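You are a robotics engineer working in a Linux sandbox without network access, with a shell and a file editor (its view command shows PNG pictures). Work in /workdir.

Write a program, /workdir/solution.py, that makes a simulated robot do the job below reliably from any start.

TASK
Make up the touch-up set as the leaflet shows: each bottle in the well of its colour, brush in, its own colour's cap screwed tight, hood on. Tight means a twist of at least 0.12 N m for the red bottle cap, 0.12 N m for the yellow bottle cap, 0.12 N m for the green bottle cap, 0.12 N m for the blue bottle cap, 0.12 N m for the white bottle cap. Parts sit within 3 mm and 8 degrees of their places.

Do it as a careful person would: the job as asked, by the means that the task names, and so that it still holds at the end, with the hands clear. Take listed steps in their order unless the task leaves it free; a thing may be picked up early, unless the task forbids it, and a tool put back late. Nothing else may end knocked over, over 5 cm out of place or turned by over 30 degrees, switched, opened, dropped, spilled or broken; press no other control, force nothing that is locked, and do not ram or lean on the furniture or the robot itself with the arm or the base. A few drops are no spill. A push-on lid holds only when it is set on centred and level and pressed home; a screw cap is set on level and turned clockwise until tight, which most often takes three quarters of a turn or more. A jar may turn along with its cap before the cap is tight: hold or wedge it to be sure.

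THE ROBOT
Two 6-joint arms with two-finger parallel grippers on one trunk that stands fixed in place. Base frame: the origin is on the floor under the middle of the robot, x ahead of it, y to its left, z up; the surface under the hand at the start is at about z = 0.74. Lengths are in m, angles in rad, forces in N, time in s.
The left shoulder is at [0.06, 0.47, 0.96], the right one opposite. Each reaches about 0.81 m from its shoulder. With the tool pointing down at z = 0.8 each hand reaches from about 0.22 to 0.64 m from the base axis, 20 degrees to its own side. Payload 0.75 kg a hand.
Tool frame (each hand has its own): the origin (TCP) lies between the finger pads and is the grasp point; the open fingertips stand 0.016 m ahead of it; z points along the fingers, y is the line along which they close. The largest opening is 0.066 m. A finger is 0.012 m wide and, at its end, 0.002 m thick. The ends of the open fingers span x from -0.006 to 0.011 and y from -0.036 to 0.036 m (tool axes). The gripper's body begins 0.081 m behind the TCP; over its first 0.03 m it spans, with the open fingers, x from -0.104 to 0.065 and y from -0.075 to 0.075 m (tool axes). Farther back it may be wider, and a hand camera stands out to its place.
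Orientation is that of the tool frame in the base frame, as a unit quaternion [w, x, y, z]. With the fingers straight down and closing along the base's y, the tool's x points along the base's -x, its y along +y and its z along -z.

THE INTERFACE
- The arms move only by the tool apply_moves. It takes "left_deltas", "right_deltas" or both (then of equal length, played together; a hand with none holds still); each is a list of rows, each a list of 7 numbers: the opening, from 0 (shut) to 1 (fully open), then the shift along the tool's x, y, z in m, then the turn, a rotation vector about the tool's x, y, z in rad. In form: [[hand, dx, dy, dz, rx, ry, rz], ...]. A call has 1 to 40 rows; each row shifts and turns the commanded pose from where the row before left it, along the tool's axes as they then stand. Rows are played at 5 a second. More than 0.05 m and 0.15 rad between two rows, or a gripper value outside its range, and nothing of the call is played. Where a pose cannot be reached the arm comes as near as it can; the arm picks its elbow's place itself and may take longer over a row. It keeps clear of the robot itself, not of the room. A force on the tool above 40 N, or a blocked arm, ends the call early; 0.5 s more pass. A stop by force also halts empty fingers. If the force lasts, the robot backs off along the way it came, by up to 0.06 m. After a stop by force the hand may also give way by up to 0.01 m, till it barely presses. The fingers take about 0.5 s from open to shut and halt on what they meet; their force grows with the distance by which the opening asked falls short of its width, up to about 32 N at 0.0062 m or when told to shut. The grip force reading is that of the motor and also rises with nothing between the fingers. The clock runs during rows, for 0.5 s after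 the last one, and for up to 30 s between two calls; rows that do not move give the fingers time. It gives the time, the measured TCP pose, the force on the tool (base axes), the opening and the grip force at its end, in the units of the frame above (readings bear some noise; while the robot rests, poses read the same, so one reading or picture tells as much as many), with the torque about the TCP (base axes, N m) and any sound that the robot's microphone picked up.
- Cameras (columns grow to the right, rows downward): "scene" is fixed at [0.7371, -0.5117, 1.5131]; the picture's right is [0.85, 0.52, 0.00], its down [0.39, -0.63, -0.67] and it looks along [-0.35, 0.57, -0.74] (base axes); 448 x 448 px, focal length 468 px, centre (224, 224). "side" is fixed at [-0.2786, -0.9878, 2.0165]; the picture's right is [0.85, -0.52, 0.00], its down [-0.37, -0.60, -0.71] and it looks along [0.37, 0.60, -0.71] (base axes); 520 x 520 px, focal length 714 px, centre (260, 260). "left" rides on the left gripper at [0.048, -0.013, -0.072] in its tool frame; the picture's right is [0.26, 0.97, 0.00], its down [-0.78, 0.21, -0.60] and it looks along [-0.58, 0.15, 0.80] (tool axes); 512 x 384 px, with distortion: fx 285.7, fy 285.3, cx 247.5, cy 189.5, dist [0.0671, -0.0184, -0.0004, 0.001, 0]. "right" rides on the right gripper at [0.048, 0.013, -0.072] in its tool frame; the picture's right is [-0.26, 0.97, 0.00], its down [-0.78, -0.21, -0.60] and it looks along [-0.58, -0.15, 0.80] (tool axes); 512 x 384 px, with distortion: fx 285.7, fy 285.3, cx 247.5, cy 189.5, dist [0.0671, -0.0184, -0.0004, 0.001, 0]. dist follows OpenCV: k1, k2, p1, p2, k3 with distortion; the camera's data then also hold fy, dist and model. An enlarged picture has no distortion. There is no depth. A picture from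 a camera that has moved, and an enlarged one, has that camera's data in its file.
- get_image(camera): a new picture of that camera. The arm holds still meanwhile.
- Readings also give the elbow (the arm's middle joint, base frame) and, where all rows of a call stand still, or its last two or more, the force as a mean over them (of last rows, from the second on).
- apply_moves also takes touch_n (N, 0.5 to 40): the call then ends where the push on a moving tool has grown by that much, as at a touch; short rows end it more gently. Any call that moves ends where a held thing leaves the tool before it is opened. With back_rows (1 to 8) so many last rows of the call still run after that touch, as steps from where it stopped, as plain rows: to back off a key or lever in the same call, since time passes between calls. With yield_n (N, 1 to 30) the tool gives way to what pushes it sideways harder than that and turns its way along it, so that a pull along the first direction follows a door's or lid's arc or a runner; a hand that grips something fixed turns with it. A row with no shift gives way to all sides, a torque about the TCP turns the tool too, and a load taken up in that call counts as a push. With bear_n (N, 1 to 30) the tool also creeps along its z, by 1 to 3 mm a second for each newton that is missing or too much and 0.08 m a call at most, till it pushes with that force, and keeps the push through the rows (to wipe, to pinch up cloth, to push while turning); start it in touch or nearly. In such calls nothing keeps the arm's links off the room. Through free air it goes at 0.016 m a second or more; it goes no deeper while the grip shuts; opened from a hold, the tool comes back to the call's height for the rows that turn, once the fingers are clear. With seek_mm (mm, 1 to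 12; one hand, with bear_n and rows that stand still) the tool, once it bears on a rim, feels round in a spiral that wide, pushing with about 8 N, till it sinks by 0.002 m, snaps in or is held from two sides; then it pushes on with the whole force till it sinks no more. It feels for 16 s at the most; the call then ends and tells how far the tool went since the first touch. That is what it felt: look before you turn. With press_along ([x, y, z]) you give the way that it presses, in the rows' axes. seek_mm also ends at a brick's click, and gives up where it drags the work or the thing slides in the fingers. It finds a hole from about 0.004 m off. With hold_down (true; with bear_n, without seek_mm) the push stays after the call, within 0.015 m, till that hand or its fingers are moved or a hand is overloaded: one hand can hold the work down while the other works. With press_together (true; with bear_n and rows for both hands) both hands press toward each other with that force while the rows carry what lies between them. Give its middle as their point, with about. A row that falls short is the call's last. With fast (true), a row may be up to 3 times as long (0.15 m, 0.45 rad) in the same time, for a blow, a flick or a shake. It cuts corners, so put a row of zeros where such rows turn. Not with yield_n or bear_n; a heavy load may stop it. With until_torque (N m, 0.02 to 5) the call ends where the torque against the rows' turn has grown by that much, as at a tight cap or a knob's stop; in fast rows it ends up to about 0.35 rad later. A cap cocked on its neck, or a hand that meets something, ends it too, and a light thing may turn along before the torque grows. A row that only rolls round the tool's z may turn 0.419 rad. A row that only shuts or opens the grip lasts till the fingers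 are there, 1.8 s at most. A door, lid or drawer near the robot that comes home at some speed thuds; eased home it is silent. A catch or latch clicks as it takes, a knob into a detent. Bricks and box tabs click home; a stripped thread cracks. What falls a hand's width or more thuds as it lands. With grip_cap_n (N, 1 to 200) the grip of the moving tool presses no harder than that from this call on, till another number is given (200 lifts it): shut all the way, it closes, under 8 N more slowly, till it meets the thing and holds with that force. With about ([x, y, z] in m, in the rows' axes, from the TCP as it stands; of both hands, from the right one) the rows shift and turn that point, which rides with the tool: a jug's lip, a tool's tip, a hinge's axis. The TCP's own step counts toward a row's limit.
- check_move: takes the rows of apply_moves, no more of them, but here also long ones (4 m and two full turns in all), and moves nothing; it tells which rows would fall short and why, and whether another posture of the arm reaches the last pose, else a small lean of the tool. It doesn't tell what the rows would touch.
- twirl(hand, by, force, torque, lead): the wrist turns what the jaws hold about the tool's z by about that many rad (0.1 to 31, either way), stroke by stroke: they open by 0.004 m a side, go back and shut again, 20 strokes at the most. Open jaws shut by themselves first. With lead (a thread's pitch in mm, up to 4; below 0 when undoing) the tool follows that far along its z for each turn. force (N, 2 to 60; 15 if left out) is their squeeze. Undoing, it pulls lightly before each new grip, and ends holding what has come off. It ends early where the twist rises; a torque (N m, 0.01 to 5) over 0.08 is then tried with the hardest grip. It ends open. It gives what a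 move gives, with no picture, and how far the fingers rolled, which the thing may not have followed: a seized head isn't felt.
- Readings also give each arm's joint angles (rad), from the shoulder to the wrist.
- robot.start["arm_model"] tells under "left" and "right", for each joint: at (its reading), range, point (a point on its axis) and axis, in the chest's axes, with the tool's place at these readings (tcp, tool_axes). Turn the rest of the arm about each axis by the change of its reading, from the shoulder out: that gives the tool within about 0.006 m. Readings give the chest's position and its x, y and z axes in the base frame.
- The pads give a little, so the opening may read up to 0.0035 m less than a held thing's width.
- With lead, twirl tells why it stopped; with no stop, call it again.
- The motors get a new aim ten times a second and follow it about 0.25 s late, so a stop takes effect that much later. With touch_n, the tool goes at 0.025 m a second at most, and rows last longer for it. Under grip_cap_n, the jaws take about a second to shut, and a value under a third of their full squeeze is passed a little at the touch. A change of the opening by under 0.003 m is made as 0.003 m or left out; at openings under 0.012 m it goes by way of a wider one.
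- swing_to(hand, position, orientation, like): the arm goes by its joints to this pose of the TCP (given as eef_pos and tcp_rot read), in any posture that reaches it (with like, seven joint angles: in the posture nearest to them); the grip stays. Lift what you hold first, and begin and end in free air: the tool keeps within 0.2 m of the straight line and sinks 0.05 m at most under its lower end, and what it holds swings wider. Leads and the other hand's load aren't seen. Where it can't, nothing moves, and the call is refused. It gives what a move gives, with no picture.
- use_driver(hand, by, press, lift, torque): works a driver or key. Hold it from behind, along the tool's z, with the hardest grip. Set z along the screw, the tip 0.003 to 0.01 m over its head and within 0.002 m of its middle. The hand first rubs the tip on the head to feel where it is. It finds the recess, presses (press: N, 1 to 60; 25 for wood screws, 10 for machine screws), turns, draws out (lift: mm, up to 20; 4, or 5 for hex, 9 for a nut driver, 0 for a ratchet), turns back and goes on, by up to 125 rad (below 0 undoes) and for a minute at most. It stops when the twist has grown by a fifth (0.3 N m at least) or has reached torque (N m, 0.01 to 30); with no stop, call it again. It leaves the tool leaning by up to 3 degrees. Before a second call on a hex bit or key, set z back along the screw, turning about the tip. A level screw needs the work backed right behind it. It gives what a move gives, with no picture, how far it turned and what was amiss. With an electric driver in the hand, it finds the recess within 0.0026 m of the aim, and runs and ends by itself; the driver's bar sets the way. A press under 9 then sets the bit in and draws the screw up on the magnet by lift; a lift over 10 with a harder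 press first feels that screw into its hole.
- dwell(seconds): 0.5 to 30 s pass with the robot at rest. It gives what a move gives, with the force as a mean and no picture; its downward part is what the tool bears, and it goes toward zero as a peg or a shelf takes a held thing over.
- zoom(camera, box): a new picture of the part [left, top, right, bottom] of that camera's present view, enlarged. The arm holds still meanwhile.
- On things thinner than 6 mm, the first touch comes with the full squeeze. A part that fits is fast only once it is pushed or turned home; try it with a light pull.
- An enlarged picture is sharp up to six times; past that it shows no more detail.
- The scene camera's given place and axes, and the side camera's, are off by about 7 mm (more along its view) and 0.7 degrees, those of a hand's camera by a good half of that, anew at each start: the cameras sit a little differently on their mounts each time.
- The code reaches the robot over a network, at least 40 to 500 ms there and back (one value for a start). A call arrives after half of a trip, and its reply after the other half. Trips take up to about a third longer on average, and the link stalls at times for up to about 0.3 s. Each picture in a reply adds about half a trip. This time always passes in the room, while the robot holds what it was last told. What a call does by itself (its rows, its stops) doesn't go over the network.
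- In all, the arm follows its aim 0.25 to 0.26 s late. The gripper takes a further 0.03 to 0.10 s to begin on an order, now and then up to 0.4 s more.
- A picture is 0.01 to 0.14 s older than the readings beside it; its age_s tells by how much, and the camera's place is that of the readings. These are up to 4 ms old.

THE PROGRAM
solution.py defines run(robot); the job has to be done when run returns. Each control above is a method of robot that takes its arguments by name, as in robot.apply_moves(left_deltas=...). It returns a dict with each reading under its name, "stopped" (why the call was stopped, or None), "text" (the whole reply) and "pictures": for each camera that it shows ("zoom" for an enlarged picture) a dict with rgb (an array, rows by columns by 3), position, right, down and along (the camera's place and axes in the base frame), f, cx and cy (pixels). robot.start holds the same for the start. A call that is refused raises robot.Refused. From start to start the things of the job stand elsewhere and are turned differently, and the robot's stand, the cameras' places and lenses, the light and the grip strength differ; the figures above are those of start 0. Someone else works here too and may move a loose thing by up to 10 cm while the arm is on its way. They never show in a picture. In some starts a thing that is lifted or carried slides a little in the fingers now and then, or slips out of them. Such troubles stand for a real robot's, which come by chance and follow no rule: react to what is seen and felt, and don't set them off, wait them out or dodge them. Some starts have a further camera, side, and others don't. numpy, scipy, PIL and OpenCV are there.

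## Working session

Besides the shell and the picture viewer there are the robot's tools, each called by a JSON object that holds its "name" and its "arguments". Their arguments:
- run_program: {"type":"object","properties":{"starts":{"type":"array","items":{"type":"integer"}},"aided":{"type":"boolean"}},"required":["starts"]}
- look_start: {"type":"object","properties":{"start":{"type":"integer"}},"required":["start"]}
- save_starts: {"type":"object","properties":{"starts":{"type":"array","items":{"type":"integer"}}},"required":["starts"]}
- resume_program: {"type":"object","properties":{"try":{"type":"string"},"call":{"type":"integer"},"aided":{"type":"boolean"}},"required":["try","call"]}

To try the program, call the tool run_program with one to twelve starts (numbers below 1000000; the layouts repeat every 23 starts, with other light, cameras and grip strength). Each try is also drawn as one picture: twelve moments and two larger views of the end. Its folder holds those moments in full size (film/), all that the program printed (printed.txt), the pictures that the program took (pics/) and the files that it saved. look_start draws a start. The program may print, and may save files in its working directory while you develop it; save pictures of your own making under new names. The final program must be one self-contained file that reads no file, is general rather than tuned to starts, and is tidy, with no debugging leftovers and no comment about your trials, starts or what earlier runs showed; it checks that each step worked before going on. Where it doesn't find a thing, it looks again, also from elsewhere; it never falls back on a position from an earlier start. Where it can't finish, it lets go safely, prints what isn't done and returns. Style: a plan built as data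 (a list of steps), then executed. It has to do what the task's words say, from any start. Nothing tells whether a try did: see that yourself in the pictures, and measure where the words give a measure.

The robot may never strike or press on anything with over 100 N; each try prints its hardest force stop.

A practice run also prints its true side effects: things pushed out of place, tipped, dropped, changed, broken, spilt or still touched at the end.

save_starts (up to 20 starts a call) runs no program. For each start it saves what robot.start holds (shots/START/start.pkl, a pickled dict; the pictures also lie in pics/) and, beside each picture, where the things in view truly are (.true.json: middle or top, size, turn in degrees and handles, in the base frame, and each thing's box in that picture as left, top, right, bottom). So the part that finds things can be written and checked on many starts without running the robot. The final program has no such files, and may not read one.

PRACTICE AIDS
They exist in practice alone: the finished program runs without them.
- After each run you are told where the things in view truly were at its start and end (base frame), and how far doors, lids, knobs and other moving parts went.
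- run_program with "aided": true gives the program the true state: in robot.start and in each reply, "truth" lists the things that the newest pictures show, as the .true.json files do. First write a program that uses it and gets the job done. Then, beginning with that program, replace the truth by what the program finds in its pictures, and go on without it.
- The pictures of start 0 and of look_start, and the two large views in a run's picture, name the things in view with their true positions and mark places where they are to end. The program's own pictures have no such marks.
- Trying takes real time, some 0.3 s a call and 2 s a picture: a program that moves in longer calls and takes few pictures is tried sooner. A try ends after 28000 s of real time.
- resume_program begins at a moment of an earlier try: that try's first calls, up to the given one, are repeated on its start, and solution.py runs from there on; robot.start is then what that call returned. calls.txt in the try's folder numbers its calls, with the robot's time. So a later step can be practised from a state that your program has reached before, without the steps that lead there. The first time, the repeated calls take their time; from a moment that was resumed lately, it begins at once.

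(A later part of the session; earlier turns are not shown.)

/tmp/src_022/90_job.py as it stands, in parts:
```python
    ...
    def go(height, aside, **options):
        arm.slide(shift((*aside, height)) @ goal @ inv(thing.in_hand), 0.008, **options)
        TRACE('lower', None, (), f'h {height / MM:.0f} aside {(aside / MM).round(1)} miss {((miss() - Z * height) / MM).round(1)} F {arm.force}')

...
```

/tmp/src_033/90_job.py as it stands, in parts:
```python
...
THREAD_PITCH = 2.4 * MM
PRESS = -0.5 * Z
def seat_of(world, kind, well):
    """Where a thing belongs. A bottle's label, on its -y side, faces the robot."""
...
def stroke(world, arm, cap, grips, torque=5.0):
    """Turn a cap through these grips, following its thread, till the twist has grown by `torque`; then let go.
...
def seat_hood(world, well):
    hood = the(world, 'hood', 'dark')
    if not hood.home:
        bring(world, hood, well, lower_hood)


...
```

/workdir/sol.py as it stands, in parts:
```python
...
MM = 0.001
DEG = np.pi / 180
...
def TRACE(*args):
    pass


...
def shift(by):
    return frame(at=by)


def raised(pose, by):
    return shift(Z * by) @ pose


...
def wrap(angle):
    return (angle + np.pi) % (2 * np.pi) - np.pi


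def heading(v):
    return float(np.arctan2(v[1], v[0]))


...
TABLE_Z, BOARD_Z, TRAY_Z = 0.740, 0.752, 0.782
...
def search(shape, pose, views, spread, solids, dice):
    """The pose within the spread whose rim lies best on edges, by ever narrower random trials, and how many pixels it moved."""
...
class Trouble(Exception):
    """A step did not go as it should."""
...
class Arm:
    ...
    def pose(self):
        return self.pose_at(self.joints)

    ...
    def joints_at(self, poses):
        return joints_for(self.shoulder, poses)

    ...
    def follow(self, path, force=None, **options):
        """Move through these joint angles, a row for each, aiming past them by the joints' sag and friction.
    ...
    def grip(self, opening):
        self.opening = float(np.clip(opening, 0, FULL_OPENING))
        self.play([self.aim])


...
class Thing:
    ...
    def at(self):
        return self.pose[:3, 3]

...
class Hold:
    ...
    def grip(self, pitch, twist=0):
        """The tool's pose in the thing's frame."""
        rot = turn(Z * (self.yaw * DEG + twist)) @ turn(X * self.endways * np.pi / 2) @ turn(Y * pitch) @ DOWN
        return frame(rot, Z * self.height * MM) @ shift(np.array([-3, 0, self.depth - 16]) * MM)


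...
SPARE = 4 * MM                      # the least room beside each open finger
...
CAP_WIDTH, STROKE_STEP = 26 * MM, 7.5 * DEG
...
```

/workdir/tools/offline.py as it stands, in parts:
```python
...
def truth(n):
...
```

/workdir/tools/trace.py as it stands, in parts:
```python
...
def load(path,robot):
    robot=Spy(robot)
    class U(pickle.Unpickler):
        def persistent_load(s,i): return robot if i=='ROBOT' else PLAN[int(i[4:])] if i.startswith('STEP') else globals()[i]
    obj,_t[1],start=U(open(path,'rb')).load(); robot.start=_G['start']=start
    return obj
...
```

```bash
cd /workdir && cat src/90_job.py
```

```text
# ---------------------------------------------------------------- the steps of the job

SEATS = {'bottle': 10, 'brush': 23.2, 'cap': 42, 'hood': 31}        # heights of the middles over the tray's top, mm
LET_GO = {'bottle': 0, 'brush': 0.002, 'cap': 0.005, 'hood': 0}     # how far over its seat each kind is let go
MOUTHS = {'bottle': 0.0185, 'brush': 0.040, 'cap': 0.017, 'hood': 0.075}    # and the height over that at which it enters
FEELERS = np.array([(0, 0, 0), (0, 0, 0), (0, 2, 0), (0, -2, 0), (2, 0, 0), (-2, 0, 0), (3, 3, 0), (-3, -3, 0), (3, -3, 0), (-3, 3, 0)]) * MM
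# The hood's way down: its height (mm), how far the low wall stands out from the tray (mm), and its tip (degrees).
HOOD_WAY = [(36, 2, 6), (25, 3.5, 11), (14, 3.5, 11), (14, -5, 11), (11, -5, 0), (-1.5, 0, 0)]
THREAD_PITCH = 2.4 * MM
PRESS = -0.5 * Z


def seat_of(world, kind, well):
    """Where a thing belongs. A bottle's label, on its -y side, faces the robot."""
    y = 0 if kind == 'hood' else (COLOURS.index(well) - 2) * WELL_PITCH
    seat = world.tray @ frame(turn(Z * -np.pi / 2 * (kind == 'bottle')), np.array([0, y, SEATS[kind]]) * MM)
    if kind in ('brush', 'cap'):
        seat[:2, 3] = carry(world.at_well('bottle', well).pose, 0.028 * Z)[:2]
    return seat


def take_bearings(world, arm, well, end):
    """Look at the held thing and at what it goes onto. Returns the pose in which to let it go."""
    kind = arm.held.kind
    sight_load(world, arm)
    world.calibration.settle()
    world.sight_tray(world.look(arm))
    if kind in ('brush', 'cap'):
        bottle = world.at_well('bottle', well)
        locate(world, bottle, [look_at(world, arm, bottle)], 2)
    return frame(end[:3, :3], seat_of(world, kind, well)[:3, 3] + Z * LET_GO[kind])


def steer(arm, pose, **options):
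    """Bring the held thing to a pose. Returns by how much it is off."""
    arm.slide(pose @ inv(arm.held.in_hand), 0.008, **options)
    miss = (arm.pose @ arm.held.in_hand)[:3, 3] - pose[:3, 3]
    TRACE('steer', None, (), f'z {(pose[2, 3] - TRAY_Z) / MM - SEATS[arm.held.kind]:.0f} miss {(miss / MM).round(1)} F {arm.force}')
    return miss


def lower(world, arm, well, end, play=0.0045):
    """Lower the held thing straight down to within `play` of its place, which is returned.
    Where it lands on a rim, it is lifted and tried again a little to one side."""
    thing, trim = arm.held, 0 * Z
    mouth = MOUTHS[thing.kind]
    for feeler in FEELERS:
        goal = take_bearings(world, arm, well, end)
        trim -= 0.4 * (steer(arm, shift(trim + feeler + Z * (mouth + 0.005)) @ goal) + trim) * (1, 1, 0)
        for height, allowed in ((mouth - 0.008, 0.0045), (-0.0015, play)):
            short = steer(arm, shift(trim + feeler + Z * height) @ goal, force=PRESS)[2]
            if short > allowed + 0.003 * (arm.force[2] < 6):
                break
        else:
            return goal
        steer(arm, shift(trim + feeler + Z * (max(height + short, mouth) + 0.02)) @ goal)
    raise Trouble(f'the {thing.name} would not go in')


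def lower_cap(world, arm, well, end):
    """Lower a cap over the brush; where it then rides on the neck's rim, circle it in. It is not lifted, as it may have caught."""
    goal, cap = lower(world, arm, well, end, 0.011), arm.held
    spiral = [shift(level(0.9 * k) * 0.004 * (1 - k / 22) - 0.001 * Z) @ goal @ inv(cap.in_hand) for k in range(23)]
    for _ in range(3):
        TRACE('cap', None, (), ((arm.pose @ cap.in_hand)[:3, 3] - goal[:3, 3]).round(4) / MM)
        if (arm.pose @ cap.in_hand)[2, 3] > goal[2, 3] + 0.0022 and (stopped := arm.follow(arm.joints_at(spiral), force=PRESS)):
            raise Trouble(f'the {arm.side} arm stopped: {stopped}')


def lower_hood(world, arm, well, end):
    """Tip the hood, let one long wall down beside the tray, draw it against the tray, level the hood and set it down."""
    hood = arm.held

    def way(goal, side):
        seat = frame(world.tray[:3, :3], goal[:3, 3])
        return [seat @ shift(np.array([side * out, 0, height]) * MM) @ spin(Y * side * tip * DEG, np.array([side * 26, 0, -49.5]) * MM)
                @ inv(seat) @ goal for height, out, tip in HOOD_WAY]

    for feeler in FEELERS[:4]:
        goal = take_bearings(world, arm, well, end)
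        steer(arm, raised(goal, 0.04))
        sight_load(world, arm)
        sides = sorted((way(shift(feeler) @ goal, side) for side in (1, -1)), key=lambda poses: posture_cost(arm, poses[2] @ inv(hood.in_hand)))
        first, second, *between, last = sides[0]
        steer(arm, first)
        trim = -0.6 * steer(arm, second)
        for pose in between:
            steer(arm, shift(trim) @ pose)
        if steer(arm, shift(trim * (1, 1, 0)) @ last, force=PRESS)[2] < 0.0115:
            return
        steer(arm, raised(goal, 0.045))
    raise Trouble('the hood would not go on')


def is_seated(world, thing, well, views):
    """Whether the views show a thing at rest in its seat, or a cap on its way there."""
    seat, bottle = seat_of(world, thing.kind, well), world.at_well('bottle', well)
    if not views or thing.kind == 'brush' and any(mouth_shows(view, bottle.pose, [], 27.8, 7.5) > 1 for view in views):
        return False
    for height in (LET_GO['cap'], 0) if thing.kind == 'cap' else (0,):
        thing.pose = raised(seat, height)
        seen = locate(world, thing, views, 3, *(8, 9) * (thing.kind == 'hood'))
        if seen and length(gap(raised(seat, height), thing.pose)[:3] * (0.6, 0.6, 1)) < 3.5 * MM:
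            return True
    return False


def bring(world, thing, well, set_in=lower):
    """Fetch a thing, set it into its seat, let go and look whether it is there."""
    seat = seat_of(world, thing.kind, well)
    make_way(world, thing, seat)
    arm, end = fetch(world, thing, raised(seat, LET_GO[thing.kind]))
    world.travel(arm, raised(end, MOUTHS[thing.kind] + 0.025) @ inv(thing.in_hand))
    set_in(world, arm, well, end)
    release(world, arm)
    plain = thing.kind != 'hood' and is_seated(world, thing, well, [look_at(world, arm, thing)])
    if not plain and not is_seated(world, thing, well, world.close_views(carry(end, CORES[thing.kind] * MM * Z), 45)):
        raise Trouble(f'the {thing.name} is not in its place')
    thing.home = well


def the(world, kind, colour):
    for thing in world.things:
        if (thing.kind, thing.colour) == (kind, colour):
            return thing
    raise Trouble(f'found no {colour} {kind}')


def seat_bottle(world, well):
    bottle = the(world, 'bottle', well)
    for _ in range(4):
        if not bottle.home or bottle.pose[0, 1] < 0.9:
            bring(world, bottle, well)
        if not bottle.oriented:
            orient(world, bottle, [])
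        if bottle.pose[0, 1] > 0.9:
            return
    raise Trouble(f'the label of the {bottle.name} is not at the front')


def seat_brush(world, well):
    if not world.at_well('brush', well):
        brushes, seat = [thing for thing in world.loose() if thing.kind == 'brush'], seat_of(world, 'brush', well)
        if not brushes:
            raise Trouble('found no brush')
        bring(world, min(brushes, key=lambda brush: effort(world, brush, seat)), well)


def stroke(world, arm, cap, grips, torque=5.0):
    """Turn a cap through these grips, following its thread, till the twist has grown by `torque`; then let go.
    Returns the clockwise angle, and whether the twist ended the stroke."""
    arm.grip(0)
    if abs(arm.width - CAP_WIDTH + 0.0015) > 0.002:
        raise Trouble(f'lost the grip on the {cap.name}')
    way = np.sign(wrap(heading(grips[0][:3, 1]) - heading(grips[1][:3, 1])))
    lead = np.array([shift(-Z * way * THREAD_PITCH * k * STROKE_STEP / (2 * np.pi)) for k in range(len(grips))])
    before = heading(arm.pose[:3, 1])
    stopped = arm.follow(arm.joints_at(lead @ cap.pose @ grips)[1:], force=PRESS, until_torque=torque)
    angle = wrap(before - heading(arm.pose[:3, 1]) - 2.5 * way) + 2.5 * way
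    TRACE('stroke', None, (), f'{angle / DEG:.0f} of {(len(grips) - 1) * 7.5} {stopped and stopped[:40]} w {arm.width / MM:.1f} T {arm.torque} F {arm.force} h {(cap.at[2] - TRAY_Z) / MM - 42:.1f}')
    arm.grip(CAP_WIDTH + 2 * SPARE)
    cap.pose = raised(cap.pose, max(-THREAD_PITCH * angle / (2 * np.pi), seat_of(world, 'cap', cap.home)[2, 3] - cap.at[2]))
    return angle, stopped is not None and 'torque' in stopped


def screw_cap(world, well):
    """Set a cap on and turn it, stroke by stroke, till its twist stops the hand again and again.
    A cap that binds while it still stands high is once turned back a stroke."""
    cap = the(world, 'cap', well)
    if not cap.home:
        bring(world, cap, well, lower_cap)
    arm, grips = plan_strokes(world, cap)
    world.use(arm)
    arm.opening = CAP_WIDTH + 2 * SPARE
    world.travel(arm, cap.pose @ grips[0] @ BACK_OFF)
    locate(world, cap, [look_at(world, arm, cap)], 3)
    TRACE('strokes', None, (), f'{arm.side} {len(grips)} tilt {np.arccos(-grips[0][2, 2]) / DEG:.0f}')
    arm.slide(cap.pose @ grips[0])
    turned, stalls, twisted, eased_off = 0.0, 0, False, False
    while turned < 9 * np.pi:
        proving = twisted
        angle, twisted = stroke(world, arm, cap, grips[:7] if proving else grips, 0.2 if proving else 0.14)
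        turned, stalls = turned + max(angle, STROKE_STEP), stalls + (twisted and angle < 30 * DEG)
        reached = int(np.clip(angle / STROKE_STEP, 1, len(grips)))
        if not (twisted and angle < 30 * DEG and (proving or stalls >= 3)):
            arm.follow(arm.joints_at(cap.pose @ grips[:reached][::-1]))
        elif eased_off or cap.at[2] < seat_of(world, 'cap', well)[2, 3] + 0.003:
            arm.slide(arm.pose @ BACK_OFF)
            return
        else:
            arm.follow(arm.joints_at(cap.pose @ grips[reached - 1:]))
            stroke(world, arm, cap, grips[::-1])
            stalls, twisted, eased_off = 0, False, True
    raise Trouble(f'the {cap.name} would not tighten')


def seat_hood(world, well):
    hood = the(world, 'hood', 'dark')
    if not hood.home:
        bring(world, hood, well, lower_hood)


def inspect(world, well):
    """Look what stands at a well, or over the tray, and put the world's list right."""
    kinds = ('hood',) if well == 'tray' else ('bottle', 'cap', 'brush')
    views = world.close_views(carry(seat_of(world, kinds[0], well), Z * 0.03), 55)
    for kind in kinds:
        if kind == 'brush' and world.at_well('cap', well):
            break
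        thing = world.at_well(kind, well) or Thing(kind, {'hood': 'dark', 'brush': 'white'}.get(kind, well), np.eye(4), home=well)
        world.things = [other for other in world.things if other is not thing]
        if (kind == kinds[0] or world.at_well('bottle', well)) and is_seated(world, thing, well, views):
            world.things.append(thing)
        elif kind == 'hood' and locate(world, thing, views, 8, 8, 9):       # it rides on the tray
            world.things.append(replace(thing, home=None))


def recover(world, well):
    """After a step has gone wrong: empty the hands and see afresh where everything is."""
    for arm in world.arms.values():
        free_hand(world, arm)
    world.things, world.unexplored = [thing for thing in world.things if thing.home], [ALL_THINGS]
    inspect(world, well)
    survey(world)


# ---------------------------------------------------------------- the plan

@dataclass(frozen=True)
class Step:
    stage: int                  # as the leaflet orders them
    words: str
    action: object
    kind: str
    well: str


WELLS = ('green', 'blue', 'yellow', 'white', 'red')     # from the middle outward
PLAN = [*(Step(1, f'{well} bottle into its well', seat_bottle, 'bottle', well) for well in WELLS),
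        *(Step(2, f'a brush into the {well} bottle', seat_brush, 'brush', well) for well in WELLS),
        *(Step(3, f'{well} cap screwed tight', screw_cap, 'cap', well) for well in WELLS),
        Step(4, 'hood on', seat_hood, 'hood', 'tray')]
TRIES = 5


def next_step(done, failures):
    """The step to take now: of the earliest stage, the one that has failed least, if all that goes under it is done."""
    ready = [step for step in PLAN if step not in done and failures[step] < TRIES
             and all(other in done for other in PLAN if other.stage < step.stage and step.well in (other.well, 'tray'))]
    return min(ready, key=lambda step: (step.stage, failures[step]), default=None)


def carry_out(world, done):
    setbacks, failures = (Trouble, world.robot.Refused), collections.Counter()
    while step := next_step(done, failures):
        TRACE('step', None, (), step.words)
        try:
            step.action(world, step.well)
            done.add(step)
        except setbacks as setback:
            print(f'{step.words}: {setback}')
            TRACE('TROUBLE', None, (), f'{step.words}: {setback}')
            failures[step] += 1
            for _ in range(3):
                with contextlib.suppress(*setbacks):
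                    recover(world, step.well)
                    break
            done -= {other for other in done if not world.at_well(other.kind, other.well)}


def run(robot):
    world, done = World(robot), set()
    try:
        set_up(world)
        survey(world)
        carry_out(world, done)
    except (Trouble, robot.Refused) as setback:
        print(f'Had to stop: {setback}')
    for arm in world.arms.values():
        with contextlib.suppress(Trouble, robot.Refused):
            free_hand(world, arm)
            world.park(arm)
    left = [step.words for step in PLAN if step not in done]
    print('Not done: ' + '; '.join(left) if left else 'All done.')
```

```bash
cd /workdir && cat /tmp/e23.py && cut -c1-170 runs/035_start231/log.txt | head -100; cat /tmp/capyaw.py; grep -n "def plan_strokes" -A48 src/70_plan.py; grep -n "STROKE" src/*.py | head
```

```text
CK,COL='/workdir/runs/033_start231/ck/0326.pkl','green'
def exp(robot):
    world,done=load(CK,robot)
    cap=the(world,'cap',COL)
    arm,grips=plan_strokes(world,cap); world.use(arm); arm.opening=CAP_WIDTH+2*SPARE
    mid=len(grips)-5
    world.travel(arm,cap.pose@grips[mid]@BACK_OFF)
    locate(world,cap,[look_at(world,arm,cap)],3)
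    arm.slide(cap.pose@grips[mid])
    base=cap.pose@grips[mid]; h0=heading(arm.pose[:3,1])
    def tell():
        world.zoom(arm.side,arm.pose@arm.mount,carry(cap.pose,SKINS['cap']*2))
        tr={t['name']:t for t in _truth['last']}
        c,b=tr.get(COL+' bottle cap'),tr.get(COL+' touch-up bottle')
        return 'hand %.1f T %.2f total %d (b %d)'%(wrap(h0-heading(arm.pose[:3,1]))/DEG,arm.torque@arm.pose[:3,2],737-(c['yaw']-b['yaw']),b['yaw'])
    def at(a): return arm.joints_at(spin(Z*-a*DEG,cap.at)@base)
    dice=np.random.default_rng(0)
    for k in range(45):
        arm.follow([at(0)]*2); arm.grip(0)
        back=-45-dice.uniform(0,7.5)
        arm.follow([at(a) for a in np.linspace(0,back,8)[1:]],force=PRESS)
        tq=(0.14,0.14,0.08,0.2)[k%4]
        st=arm.follow([at(a) for a in np.arange(back+7.5,30,7.5)],force=PRESS,until_torque=tq)
        s1=tell()
        arm.grip(CAP_WIDTH+2*SPARE)
        LOG(k,tq,bool(st),'stop:',s1,'| open:',tell())
def run(robot): _G['start']=None; guarded(exp,robot)
[328 862s cpu1] pic 1 locate green cap 0.70 96 0.58 [-0.6 -0.5  0.  -0.1 -0.1  0. ] | true-est [-3.6  1.4 -0.3] yaw -129 tilt 0
[336 875s cpu1] 0 0.14 True stop: hand 12.7 T 0.14 total 784 (b -88) | open: hand 11.8 T 0.01 total 784 (b -88)
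[344 887s cpu2] 1 0.14 True stop: hand 5.5 T 0.12 total 786 (b -88) | open: hand 4.5 T -0.02 total 786 (b -88)
[352 900s cpu2] 2 0.08 True stop: hand -1.5 T -0.00 total 781 (b -91) | open: hand -1.7 T -0.03 total 781 (b -91)
[360 913s cpu2] 3 0.2 True stop: hand 7.0 T 0.15 total 786 (b -89) | open: hand 6.3 T 0.00 total 786 (b -89)
[368 924s cpu2] 4 0.14 True stop: hand 1.2 T 0.05 total 785 (b -89) | open: hand 0.8 T 0.03 total 784 (b -89)
[376 937s cpu2] 5 0.14 True stop: hand 4.7 T 0.16 total 786 (b -88) | open: hand 3.7 T -0.01 total 786 (b -88)
[384 949s cpu2] 6 0.08 True stop: hand -2.6 T 0.01 total 781 (b -91) | open: hand -2.8 T -0.02 total 780 (b -91)
[392 961s cpu2] 7 0.2 True stop: hand 8.5 T 0.16 total 787 (b -88) | open: hand 7.8 T -0.03 total 787 (b -88)
[400 973s cpu2] 8 0.14 True stop: hand 3.1 T 0.02 total 786 (b -88) | open: hand 3.0 T -0.03 total 786 (b -88)
[408 985s cpu2] 9 0.14 True stop: hand 2.3 T 0.07 total 786 (b -88) | open: hand 1.8 T 0.01 total 785 (b -88)
[416 998s cpu2] 10 0.08 True stop: hand -0.3 T 0.03 total 783 (b -90) | open: hand -0.6 T -0.04 total 783 (b -90)
[424 1010s cpu3] 11 0.2 True stop: hand 6.0 T 0.12 total 786 (b -89) | open: hand 5.3 T -0.00 total 786 (b -89)
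[432 1023s cpu3] 12 0.14 True stop: hand 2.8 T 0.09 total 785 (b -90) | open: hand 2.3 T -0.02 total 785 (b -90)
[440 1035s cpu3] 13 0.14 True stop: hand 2.5 T 0.08 total 785 (b -89) | open: hand 1.7 T 0.04 total 785 (b -89)
[448 1046s cpu3] 14 0.08 True stop: hand -0.4 T 0.04 total 784 (b -89) | open: hand -0.9 T -0.01 total 783 (b -89)
[456 1059s cpu3] 15 0.2 True stop: hand 8.7 T 0.08 total 787 (b -89) | open: hand 8.3 T -0.02 total 787 (b -89)
[464 1071s cpu3] 16 0.14 True stop: hand 1.6 T 0.13 total 785 (b -89) | open: hand 1.3 T -0.05 total 785 (b -89)
[472 1083s cpu3] 17 0.14 True stop: hand 2.8 T 0.10 total 785 (b -88) | open: hand 2.4 T -0.06 total 785 (b -88)
[480 1096s cpu3] 18 0.08 True stop: hand -4.3 T 0.02 total 780 (b -89) | open: hand -4.3 T -0.03 total 779 (b -90)
[488 1108s cpu4] 19 0.2 True stop: hand 10.1 T 0.11 total 788 (b -87) | open: hand 9.2 T -0.01 total 788 (b -87)
[496 1120s cpu4] 20 0.14 True stop: hand 1.6 T 0.06 total 785 (b -89) | open: hand 1.2 T -0.00 total 785 (b -89)
[504 1132s cpu4] 21 0.14 True stop: hand 3.8 T 0.14 total 786 (b -88) | open: hand 3.0 T -0.01 total 786 (b -88)
[512 1144s cpu4] 22 0.08 True stop: hand 0.7 T 0.05 total 784 (b -90) | open: hand 0.6 T -0.02 total 784 (b -90)
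[520 1156s cpu4] 23 0.2 True stop: hand 6.7 T 0.09 total 786 (b -89) | open: hand 6.1 T -0.01 total 786 (b -89)
[528 1169s cpu4] 24 0.14 True stop: hand 2.1 T 0.08 total 785 (b -89) | open: hand 1.7 T -0.06 total 785 (b -89)
[536 1180s cpu4] 25 0.14 True stop: hand 3.5 T 0.11 total 786 (b -89) | open: hand 3.0 T -0.02 total 785 (b -89)
[544 1193s cpu4] 26 0.08 True stop: hand 1.3 T 0.08 total 785 (b -89) | open: hand 1.0 T -0.03 total 784 (b -90)
[552 1204s cpu4] 27 0.2 True stop: hand 5.2 T 0.21 total 786 (b -88) | open: hand 4.0 T -0.00 total 786 (b -88)
[560 1216s cpu5] 28 0.14 True stop: hand 2.2 T 0.09 total 785 (b -88) | open: hand 1.4 T -0.01 total 785 (b -88)
[568 1228s cpu5] 29 0.14 True stop: hand 3.7 T 0.05 total 786 (b -88) | open: hand 3.3 T -0.01 total 786 (b -88)
[576 1241s cpu5] 30 0.08 True stop: hand 0.9 T -0.04 total 783 (b -91) | open: hand 0.7 T -0.01 total 783 (b -91)
[584 1253s cpu5] 31 0.2 True stop: hand 5.3 T 0.11 total 786 (b -89) | open: hand 4.9 T -0.01 total 786 (b -89)
[592 1265s cpu5] 32 0.14 True stop: hand 2.7 T 0.15 total 787 (b -87) | open: hand 2.1 T -0.01 total 785 (b -88)
[600 1279s cpu5] 33 0.14 True stop: hand 0.5 T -0.03 total 783 (b -91) | open: hand 0.3 T -0.01 total 783 (b -91)
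[608 1290s cpu5] 34 0.08 True stop: hand -0.2 T -0.05 total 783 (b -90) | open: hand -0.3 T -0.00 total 783 (b -90)
[616 1302s cpu5] 35 0.2 True stop: hand 7.3 T 0.12 total 786 (b -89) | open: hand 6.5 T -0.03 total 786 (b -89)
[624 1314s cpu5] 36 0.14 True stop: hand 2.6 T 0.13 total 785 (b -88) | open: hand 1.5 T 0.01 total 785 (b -88)
[632 1327s cpu6] 37 0.14 True stop: hand 4.4 T 0.11 total 785 (b -90) | open: hand 4.1 T 0.01 total 784 (b -90)
[640 1339s cpu6] 38 0.08 True stop: hand -0.5 T -0.01 total 782 (b -91) | open: hand -0.8 T -0.03 total 783 (b -90)
[648 1351s cpu6] 39 0.2 True stop: hand 7.3 T 0.13 total 787 (b -90) | open: hand 6.4 T 0.06 total 787 (b -90)
[656 1363s cpu6] 40 0.14 True stop: hand -2.4 T 0.17 total 783 (b -88) | open: hand -2.9 T -0.01 total 783 (b -88)
[664 1375s cpu6] 41 0.14 True stop: hand 6.3 T 0.10 total 786 (b -89) | open: hand 5.6 T -0.03 total 786 (b -89)
[672 1387s cpu6] 42 0.08 True stop: hand -1.2 T 0.09 total 784 (b -89) | open: hand -1.4 T 0.00 total 784 (b -89)
[680 1399s cpu6] 43 0.2 True stop: hand 8.2 T 0.04 total 787 (b -90) | open: hand 8.1 T -0.01 total 787 (b -90)
[688 1411s cpu6] 44 0.14 True stop: hand 0.5 T 0.09 total 784 (b -89) | open: hand -0.3 T 0.01 total 784 (b -89)
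[688 1411s cpu6] END rss 98
import sys,pickle,re
import numpy as np
for d in sys.argv[1:]:
    T=[]
    with open(d+'/truth.pkl','rb') as f:
        while True:
            try: T.append(pickle.load(f))
            except EOFError: break
    L=open(d+'/log.txt').read().split('\n'); out=[]
    for i,l in enumerate(L):
        if '] strokes ' in l:
            n=int(l[1:].split()[0]); col=re.search(r'locate (\w+) cap',L[i-1])[1]
            def get(tr,nm): 
                return next((t for t in tr if t['name']==nm),None)
            b=[t for t in T if t[0]<=n][-1][2]
            c0,b0=get(b,col+' bottle cap'),get(b,col+' touch-up bottle')
            a=next(t[2] for t in T[::-1] if get(t[2],col+' bottle cap') and get(t[2],col+' touch-up bottle'))
            c1,b1=get(a,col+' bottle cap'),get(a,col+' touch-up bottle')
            out.append('%s %d(%.3f)'%(col[:3],720+((c0['yaw']-(b0 or b1)['yaw'])-(c1['yaw']-b1['yaw']))%360,c0['centre'][2]))
    print(d[-3:],'  '.join(out))
195:def plan_strokes(world, cap):
196-    """The arm, and its grips from first to last, for the longest clockwise stroke on a cap that sits on its bottle."""
197-    best, solids = (0, None, None), world.solids(cap)
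198-    for arm, pitch in itertools.product(world.arms.values(), np.arange(-7, 8) * 7.5 * DEG):
199-        grips = np.array([HOLDS['cap'][0].grip(pitch, -k * STROKE_STEP) for k in range(48)])
200-        tools = cap.pose @ grips
201-        cost = posture_cost(arm, tools) + posture_cost(arm, tools @ BACK_OFF) * 0.01
202-        fit = np.isfinite(cost)
203-        if fit.any():
204-            cost[fit] += crowding_cost(arm, tools[fit], CAP_WIDTH + 2 * SPARE, solids)
205-        for first in np.flatnonzero(np.isfinite(cost)):
206-            span = np.arange(first, first + 28) % 48
207-            worth = np.arange(28) / (8 + np.arange(28)) / (10 + np.maximum.accumulate(cost[span]))
208-            if worth.max() > best[0]:
209-                best = worth.max(), arm, grips[span[:worth.argmax() + 1]]
210-    if best[1] is None:
211-        raise Trouble(f'no room to turn the {cap.name}')
212-    return best[1:]
src/70_plan.py:29:CAP_WIDTH, STROKE_STEP = 26 * MM, 7.5 * DEG
src/70_plan.py:199:        grips = np.array([HOLDS['cap'][0].grip(pitch, -k * STROKE_STEP) for k in range(48)])
src/90_job.py:156:    lead = np.array([shift(-Z * way * THREAD_PITCH * k * STROKE_STEP / (2 * np.pi)) for k in range(len(grips))])
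src/90_job.py:183:        turned, stalls = turned + max(angle, STROKE_STEP), stalls + (twisted and angle < 30 * DEG)
src/90_job.py:184:        reached = int(np.clip(angle / STROKE_STEP, 1, len(grips)))
```

```bash
cd /workdir && cat src/40_arm.py; grep -h "strokes" runs/033*/log.txt runs/028*/log.txt | awk '{print $(NF-2), $NF}' | sort | uniq -c
```

```text
# ---------------------------------------------------------------- the arm's joints

SIDES = {'left': 1, 'right': -1}
UPPER_ARM, FOREARM, HAND = np.array([0.0596, 0, 0.2999]), 0.3, 0.1998
LOWEST = np.array([-1.9, -1.4, 0.60, -2.6, 0.33, -2.95])
HIGHEST = np.array([1.9, 1.19, 2.90, 2.6, 2.10, 2.95])
FULL_OPENING = 0.066
STIFFNESS = np.array([200, 285, 245, 40, 40, 10])       # N m per rad


def links(shoulder, q):
    """Each joint's axis and a point on it, and the tool's pose. Both arms count their angles as the right one does."""
    rot, at, axes, points = np.eye(3), shoulder, [], []
    for angle, axis, reach in zip(q, (Z, Y, Y, Z, Y, Z), (0 * Z, UPPER_ARM, FOREARM * Z, 0 * Z, HAND * Z, 0 * Z)):
        axes.append(rot @ axis)
        points.append(at)
        rot = rot @ turn(axis * angle)
        at = at + rot @ reach
    return np.array(axes), np.array(points), frame(rot, at)


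def jacobian(shoulder, q, point=None):
    """The nudge of the tool, about the point or else its own origin, for a turn of each joint."""
    axes, points, tool = links(shoulder, q)
    return np.c_[np.cross(axes, (tool[:3, 3] if point is None else point) - points), axes].T


def joints_for(shoulder, poses):
    """Joint angles for one tool pose or many, with the elbow up and the wrist unflipped; not a number where out of reach."""
    poses = np.asarray(poses)
    wrist = poses[..., :3, 3] - HAND * poses[..., :3, 2] - shoulder
    out, far, upper = np.hypot(wrist[..., 0], wrist[..., 1]), np.linalg.norm(wrist, axis=-1), length(UPPER_ARM)
    crook = np.arctan2(UPPER_ARM[0], UPPER_ARM[2])
    with np.errstate(invalid='ignore'):
        bend = np.arccos((far ** 2 - upper ** 2 - FOREARM ** 2) / (2 * upper * FOREARM))
    waist = np.arctan2(wrist[..., 1], wrist[..., 0])
    lift = np.arctan2(out, wrist[..., 2]) - np.arctan2(FOREARM * np.sin(bend), upper + FOREARM * np.cos(bend)) - crook
    pitch, zero = lift + bend + crook, np.zeros_like(waist)
    cw, sw, cp, sp = np.cos(waist), np.sin(waist), np.cos(pitch), np.sin(pitch)
    back = np.stack([np.stack([cw * cp, sw * cp, -sp], -1), np.stack([-sw, cw, zero], -1),
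                     np.stack([cw * sp, sw * sp, cp], -1)], -2)
    m = back @ poses[..., :3, :3]
    return np.stack([waist, lift, bend + crook, np.arctan2(m[..., 1, 2], m[..., 0, 2]),
                     np.arccos(np.clip(m[..., 2, 2], -1, 1)), np.arctan2(m[..., 2, 1], -m[..., 2, 0])], -1)


def room_to_limits(q):
    """The least angle between any joint and the end of the range in which it works well."""
    return np.nan_to_num(np.minimum(q - LOWEST, HIGHEST - q).min(-1), nan=-1.0)


def give(shoulder, q):
    """How far each joint sags under the arm's weight, and how far friction lets it trail its aim."""
    axes, points, tool = links(shoulder, q)
    hand = 8.3 * np.cross(carry(tool, (-0.012, 0, -0.12)) - points, -Z)
    arm = np.cross(8.8 * (points[2] - points[1]) + 4.0 * (points[3] - points[1]), -Z) @ axes[1]
    load = (hand * axes).sum(1) + arm * np.eye(6)[1]
    sag = load * (0, 3.3, 0.8, 6, 6, 0) + (0, 0, 3.5, 0, 0, 0)
    return sag * 0.001, (np.array([2.5, 10, 8, 3.5, 4.5, 4.5]) + abs(load) * (0, 1.1, 0, 0, 0, 0)) * 0.001


def eased(count):
    """Shares of a way for so many rows, setting out and arriving gently."""
    speed = np.minimum(np.minimum(np.arange(count) + 1.0, 0.75 * (count - np.arange(count)) - 0.35), 2)
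    return np.cumsum(speed) / speed.sum()


class Trouble(Exception):
    """A step did not go as it should."""


class Cornered(Trouble):
    """The fingers can't get at a thing."""


class Arm:
    """One arm. Its poses and joint angles are the true ones: the readings plus the errors that calibration finds."""

    def __init__(self, robot, side):
        self.robot, self.side = robot, side
        self.mounting = np.array([0.06, 0.47 * SIDES[side], 0.96])
        self.errors = np.zeros(15)                      # joints' zeros, the camera's mount, the shoulder's place
        self.habit = np.zeros((2, 6))                   # what each joint was seen to trail beyond `give`, falling and rising
        self.lean = np.zeros(6)                         # the side of its friction on which each joint rests
        self.opening = FULL_OPENING
        self.held, self.held_width, self.aim, self.aim_known = None, 0, None, False
        self.note(robot.start)
        self.told_mount = inv(links(self.mounting, self.reading)[2]) @ View(robot.start['pictures'][side]).told

    @property
    def shoulder(self):
        return self.mounting + self.errors[12:]

    @property
    def mount(self):
        return nudged(self.told_mount, self.errors[6:12])

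    @property
    def joints(self):
        return self.reading + self.errors[:6]

    @property
    def pose(self):
        return self.pose_at(self.joints)

    def pose_at(self, joints):
        return links(self.shoulder, joints)[2]

    def joints_at(self, poses):
        return joints_for(self.shoulder, poses)

    def solids(self):
        """A generous outline of the arm, for what it hides from a camera."""
        _, points, tool = links(self.shoulder, self.joints)
        joints, cube = [points[1] - 0.15 * Z, *points[1:4], carry(tool, -0.12 * Z)], corners(*[(-48, 48)] * 3)
        limbs = [(Piece(np.vstack([a + cube, b + cube])), np.eye(4)) for a, b in itertools.pairwise(joints)]
        hand = [block((-25, 25), (-80, 80), (-135, -70)), block((-112, 70), (-30, 30), (-145, -62))]
        return limbs + [(piece, tool) for piece in hand + finger_shape(self.width)]

    def note(self, reply):
        mirror = -SIDES[self.side]
        self.reading = np.array(reply[self.side + '_joint angles'])[[0, 1, 3, 4, 5, 6]] * (mirror, 1, 1, mirror, 1, mirror)
        self.width = reply[self.side + '_finger_gap']
        self.torque = np.array(reply[self.side + '_wrist_torque'])
        self.force = np.array(reply[self.side + '_contact_force'])
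        self.reply = reply

    def note_camera(self, told):
        """A picture tells the arm's pose afresh."""
        slope = jacobian(self.mounting, self.reading)
        miss = gap(links(self.mounting, self.reading)[2], told @ inv(self.told_mount))
        self.reading = self.reading + np.linalg.solve(slope.T @ slope + 1e-4 * np.eye(6), slope.T @ miss)

    def take_aim(self):
        """Give the motors a known aim that keeps the arm where it is."""
        self.aim, self.lean = self.reading - give(self.mounting, self.reading)[0], np.zeros(6)
        pose = links(self.mounting, self.aim)[2]
        x, y, z, w = Rotation.from_matrix(pose[:3, :3]).as_quat()
        try:
            self.note(self.robot.swing_to(hand=self.side, position=pose[:3, 3].tolist(), orientation=[w, x, y, z]))
        except self.robot.Refused:
            self.aim = self.reading
        self.aim_known = True

    def play(self, aims, **options):
        """Send the motors through these aims, a row or more for each. Returns why the robot stopped short, if it did."""
        rows, at = [], links(self.mounting, self.aim)[2]
        for aim in aims:
            whole = gap(at, links(self.mounting, aim)[2])
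            parts = int(max(length(whole[:3]) / 0.047, length(whole[3:]) / 0.142)) + 1
            for k in range(1, parts + 1):
                pose = links(self.mounting, self.aim + (aim - self.aim) * k / parts)[2]
                step, at = inv(at) @ pose, pose
                rows.append([self.opening / FULL_OPENING, *step[:3, 3].tolist(), *turn_of(step[:3, :3]).tolist()])
            self.aim = aim
        for k in range(0, len(rows), 40):
            self.note(self.robot.apply_moves(**{self.side + '_deltas': rows[k:k + 40]}, **options))
            if self.reply['stopped']:
                self.aim, self.lean, self.aim_known = self.reading, np.zeros(6), False
                return self.reply['stopped']
            if self.held and self.width < 0.4 * self.held_width:
                return 'the fingers are empty'
        return None

    def follow(self, path, force=None, **options):
        """Move through these joint angles, a row for each, aiming past them by the joints' sag and friction.
        With a force (N, base axes), the tool also bears that hard on what it meets."""
        if not np.isfinite(path).all():
            raise Trouble('out of reach')
        if not self.aim_known:
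            self.take_aim()
        aims, start = [], self.reading
        edge = start
        for joints in path:
            wanted = joints - self.errors[:6]
            moving = abs(wanted - edge) > 0.0009
            self.lean = np.where(moving, np.sign(wanted - edge), self.lean)
            edge = np.where(moving, wanted, edge)
            sag, trail = give(self.mounting, wanted)
            habit = np.where(self.lean > 0, self.habit[1], self.habit[0])
            aim = wanted - sag + trail * self.lean - habit
            if force is None:
                aims.append(np.where(edge != start, aim, self.aim))
            else:
                aims.append(aim + jacobian(self.shoulder, joints)[:3].T @ force / STIFFNESS)
        stopped = self.play(aims, **options)
        if force is None and not stopped:
            sure = abs(edge - start) > 0.004
            self.habit[(self.lean > 0).astype(int), np.arange(6)] += 0.3 * sure * np.clip(self.reading - wanted, -0.01, 0.01)
        return stopped

    def line(self, start, goal, stride=0.02):
        """Joint angles along the straight way between two poses."""
        whole = gap(start, goal)
        count = int(max(length(whole[:3]) / stride, length(whole[3:]) / (5 * stride)) + 2)
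        return list(self.joints_at([nudged(start, whole * share) for share in eased(count)]))

    def slide(self, goal, stride=0.02, **options):
        if stopped := self.follow(self.line(self.pose, goal, stride), **options):
            raise Trouble(f'the {self.side} arm stopped: {stopped}')

    def grip(self, opening):
        self.opening = float(np.clip(opening, 0, FULL_OPENING))
        self.play([self.aim])
      2 10 38
      1 11 30
      3 12 30
      1 12 38
      2 13 38
      1 14 23
      3 14 30
      3 15 23
      2 15 30
      8 16 30
      7 17 23
     14 17 30
      2 18 15
      1 18 23
      4 18 30
      2 19 15
      1 19 30
      1 19 8
      6 20 15
      9 21 15
      1 21 8
      6 22 15
      3 22 8
      2 23 8
      3 24 8
     28 28 0
      2 28 8
      2 8 38
```

```bash
cd /workdir && cat > /tmp/cap2.py <<'EOF'
import sys,pickle,re
import numpy as np
rows=[]
for d in sys.argv[1:]:
    T=[]
    try:
      with open(d+'/truth.pkl','rb') as f:
        while True:
            try: T.append(pickle.load(f))
            except EOFError: break
    except FileNotFoundError: continue
    L=open(d+'/log.txt').read().split('\n')
    for i,l in enumerate(L):
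        if '] strokes ' in l:
            n=int(l[1:].split()[0]); col=re.search(r'locate (\w+) cap',L[i-1])[1]
            def get(tr,nm): return next((t for t in tr if t['name']==nm),None)
            b=[t for t in T if t[0]<=n][-1][2]
            c0,b0=get(b,col+' bottle cap'),get(b,col+' touch-up bottle')
            a=next(t[2] for t in T[::-1] if get(t[2],col+' bottle cap') and get(t[2],col+' touch-up bottle'))
            c1,b1=get(a,col+' bottle cap'),get(a,col+' touch-up bottle')
            tot=720+((c0['yaw']-(b0 or b1)['yaw'])-(c1['yaw']-b1['yaw']))%360
            br=None
            for t in T:
                if t[0]<=n:
                    for x in t[2]:
                        if 'brush' in x['name'] and np.hypot(*(np.array(x['centre'][:2])-b1['centre'][:2]))<0.005 and x['centre'][2]<0.809: br=(t[0],x['centre'][2],x['tilt'],x['yaw'])
            st=[]
            for m in L[i+1:]:
                if '] stroke ' in m: st.append(m.split('] stroke ')[1].split()[0]+('*' if 'stopped' in m else ''))
                elif '] step' in m: break
            rows.append((tot,d[-3:],col,l.split('strokes')[1],br,' '.join(st)))
for r in sorted(rows)[:24]: print(*r)
print(sorted(r[0] for r in rows))
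EOF
python3 /tmp/cap2.py runs/033* runs/028*
```

```text
773.0 247 white  right 21 tilt 15 (532, 0.806, 0, 115.0) 150 150 150 150 150 28* 4*
774.0 238 yellow  left 24 tilt 8 (473, 0.806, 0, 156.0) 173 173 172 172 95* 7*
775.0 231 green  left 22 tilt 15 (299, 0.806, 0, 84.0) 158 158 158 158 155* 5*
775.0 235 green  left 20 tilt 15 (377, 0.806, 0, 88.0) 142 142 142 143 142 73* 4*
775.0 249 white  right 18 tilt 15 (503, 0.806, 0, 84.0) 127 127 127 127 127 127 19* 3*
776.0 230 white  right 21 tilt 15 (476, 0.806, 0, 113.0) 150 149 150 150 150 32* 3*
776.0 242 red  left 28 tilt 0 (524, 0.806, 0, 84.0) 202 203 203 176* 13*
783.0 242 yellow  left 20 tilt 15 (415, 0.806, 0, 116.0) 142 142 142 142 142 82* 6*
783.0 243 white  right 22 tilt 15 (442, 0.806, 0, 97.0) 157 158 157 158 156* 7*
783.0 246 red  left 28 tilt 0 (549, 0.806, 0, 108.0) 202 203 203 178* 8*
783.0 248 white  right 21 tilt 15 (458, 0.806, 0, 70.0) 150 150 150 150 150 43* 26*
784.0 233 green  left 28 tilt 0 (306, 0.806, 0, 91.0) 202 202 203 177* 9*
784.0 233 red  left 28 tilt 0 (514, 0.806, 0, 70.0) 203 202 202 188* 9*
784.0 238 blue  right 16 tilt 30 (419, 0.806, 0, -164.0) 113 112 113 113 113 113 112* 2*
784.0 240 yellow  left 22 tilt 8 (483, 0.806, 0, 56.0) 157 157 157 157 157 4* 4*
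784.0 241 yellow  left 24 tilt 8 (450, 0.806, 0, 79.0) 173 173 173 172 99* 4*
784.0 244 white  right 22 tilt 15 (484, 0.806, 0, -137.0) 158 157 157 157 157 14* 16*
784.0 250 blue  right 16 tilt 30 (399, 0.806, 0, 63.0) 112 112 112 113 113 112 112 2* 12*
784.0 252 yellow  left 14 tilt 30 (558, 0.806, 0, 11.0) 97 98 97 98 98 98 98 98 18* 6*
784.0 258 yellow  left 28 tilt 0 (464, 0.806, 0, 80.0) 203 203 203 188* 8*
785.0 231 blue  left 15 tilt 23 (344, 0.806, 0, 92.0) 105 105 105 105 105 105 105 52* 4*
785.0 231 red  left 28 tilt 8 (527, 0.806, 0, 58.0) 202 202 202 195* 23*
785.0 234 white  right 22 tilt 15 (521, 0.806, 0, 76.0) 158 158 158 158 157 2* 16*
785.0 237 white  right 21 tilt 15 (500, 0.806, 0, -101.0) 150 150 150 150 150 37* 3*
[773.0, 774.0, 775.0, 775.0, 775.0, 776.0, 776.0, 783.0, 783.0, 783.0, 783.0, 784.0, 784.0, 784.0, 784.0, 784.0, 784.0, 784.0, 784.0, 784.0, 785.0, 785.0, 785.0, 785.0, 785.0, 785.0, 785.0, 786.0, 786.0, 786.0, 786.0, 786.0, 786.0, 786.0, 786.0, 786.0, 786.0, 786.0, 786.0, 786.0, 786.0, 786.0, 786.0, 786.0, 786.0, 786.0, 786.0, 786.0, 787.0, 787.0, 787.0, 787.0, 787.0, 787.0, 787.0, 787.0, 787.0, 787.0, 787.0, 787.0, 787.0, 787.0, 787.0, 787.0, 787.0, 787.0, 787.0, 788.0, 788.0, 788.0, 788.0, 788.0, 788.0, 788.0, 788.0, 788.0, 788.0, 788.0, 788.0, 788.0, 788.0, 788.0, 788.0, 788.0, 789.0, 789.0, 789.0, 789.0, 789.0, 789.0, 789.0, 789.0, 789.0, 789.0, 789.0, 789.0, 789.0, 789.0, 789.0, 789.0, 789.0, 789.0, 789.0, 789.0, 789.0, 790.0, 790.0, 790.0, 790.0, 790.0, 790.0, 790.0, 790.0, 791.0, 791.0, 791.0, 791.0, 792.0, 792.0, 793.0]
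```

```bash
cd /workdir && python3 - <<'EOF'
s=open('src/90_job.py').read()
a=s.index('def stroke('); b=s.index('def seat_hood(')
new='''def stroke(world, arm, cap, grips, torque=5.0, first=0):
    """Take hold of a cap at the grip `first`, turn it back to the first of all and then through them, following its thread,
    till the twist has grown by `torque`; then let go. Returns the clockwise angle gained, and whether the twist ended the stroke."""
    arm.grip(0)
    if abs(arm.width - CAP_WIDTH + 0.0015) > 0.002:
        raise Trouble(f'lost the grip on the {cap.name}')
    way, before = np.sign(wrap(heading(grips[0][:3, 1]) - heading(grips[1][:3, 1]))), heading(arm.pose[:3, 1])
    lead = np.array([shift(Z * way * THREAD_PITCH * (first - k) * STROKE_STEP / (2 * np.pi)) for k in range(len(grips))])
    path = arm.joints_at(lead @ cap.pose @ grips)
    arm.follow(path[:first][::-1], force=PRESS)
    stopped = arm.follow(path[1:], force=PRESS, until_torque=torque)
    angle = wrap(before - heading(arm.pose[:3, 1]) - 2 * way) + 2 * way
    TRACE('stroke', None, (), f'{angle / DEG:.0f} of {(len(grips) - 1) * 7.5} from {first} {stopped and stopped[:40]} w {arm.width / MM:.1f} T {arm.torque} F {arm.force} h {(cap.at[2] - TRAY_Z) / MM - 42:.1f}')
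    arm.grip(CAP_WIDTH + 2 * SPARE)
    cap.pose = raised(cap.pose, max(-THREAD_PITCH * angle / (2 * np.pi), seat_of(world, 'cap', cap.home)[2, 3] - cap.at[2]))
    return angle, stopped is not None and 'torque' in stopped


def wind(world, arm, cap, grips):
    """Turn a cap, stroke by stroke, till it is tight. A cap may bind short of its seat: so once the twist has stopped the hand,
    the cap is eased and tightened afresh, and it is tight when it then stops no sooner and not much later."""
    def regrip(now, then):
        arm.follow(arm.joints_at(cap.pose @ grips[np.linspace(now, then, abs(now - then) + 1).round().astype(int)]))

    turned, stalls, first = 0.0, 0, 0
    while turned < 9 * np.pi and stalls < 8:
        angle, twisted = stroke(world, arm, cap, grips[:first + 7], 0.2, first) if first else stroke(world, arm, cap, grips, 0.14)
        stalled = twisted and angle < 30 * DEG
        if stalled and angle > 0 and (first or stalls >= 3):
            return
        turned, stalls = turned + max(angle, STROKE_STEP), stalls + stalled
        now, first = int(np.clip(first + angle / STROKE_STEP - 1, 0, len(grips) - 1)), twisted * min(6, len(grips) - 4)
        regrip(now, first)
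    raise Trouble(f'the {cap.name} would not tighten')


'''
print(s[a:b][-1500:])
EOF
```

```text
ll its twist stops the hand again and again.
    A cap that binds while it still stands high is once turned back a stroke."""
    cap = the(world, 'cap', well)
    if not cap.home:
        bring(world, cap, well, lower_cap)
    arm, grips = plan_strokes(world, cap)
    world.use(arm)
    arm.opening = CAP_WIDTH + 2 * SPARE
    world.travel(arm, cap.pose @ grips[0] @ BACK_OFF)
    locate(world, cap, [look_at(world, arm, cap)], 3)
    TRACE('strokes', None, (), f'{arm.side} {len(grips)} tilt {np.arccos(-grips[0][2, 2]) / DEG:.0f}')
    arm.slide(cap.pose @ grips[0])
    turned, stalls, twisted, eased_off = 0.0, 0, False, False
    while turned < 9 * np.pi:
        proving = twisted
        angle, twisted = stroke(world, arm, cap, grips[:7] if proving else grips, 0.2 if proving else 0.14)
        turned, stalls = turned + max(angle, STROKE_STEP), stalls + (twisted and angle < 30 * DEG)
        reached = int(np.clip(angle / STROKE_STEP, 1, len(grips)))
        if not (twisted and angle < 30 * DEG and (proving or stalls >= 3)):
            arm.follow(arm.joints_at(cap.pose @ grips[:reached][::-1]))
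        elif eased_off or cap.at[2] < seat_of(world, 'cap', well)[2, 3] + 0.003:
            arm.slide(arm.pose @ BACK_OFF)
            return
        else:
            arm.follow(arm.joints_at(cap.pose @ grips[reached - 1:]))
            stroke(world, arm, cap, grips[::-1])
            stalls, twisted, eased_off = 0, False, True
    raise Trouble(f'the {cap.name} would not tighten')
```

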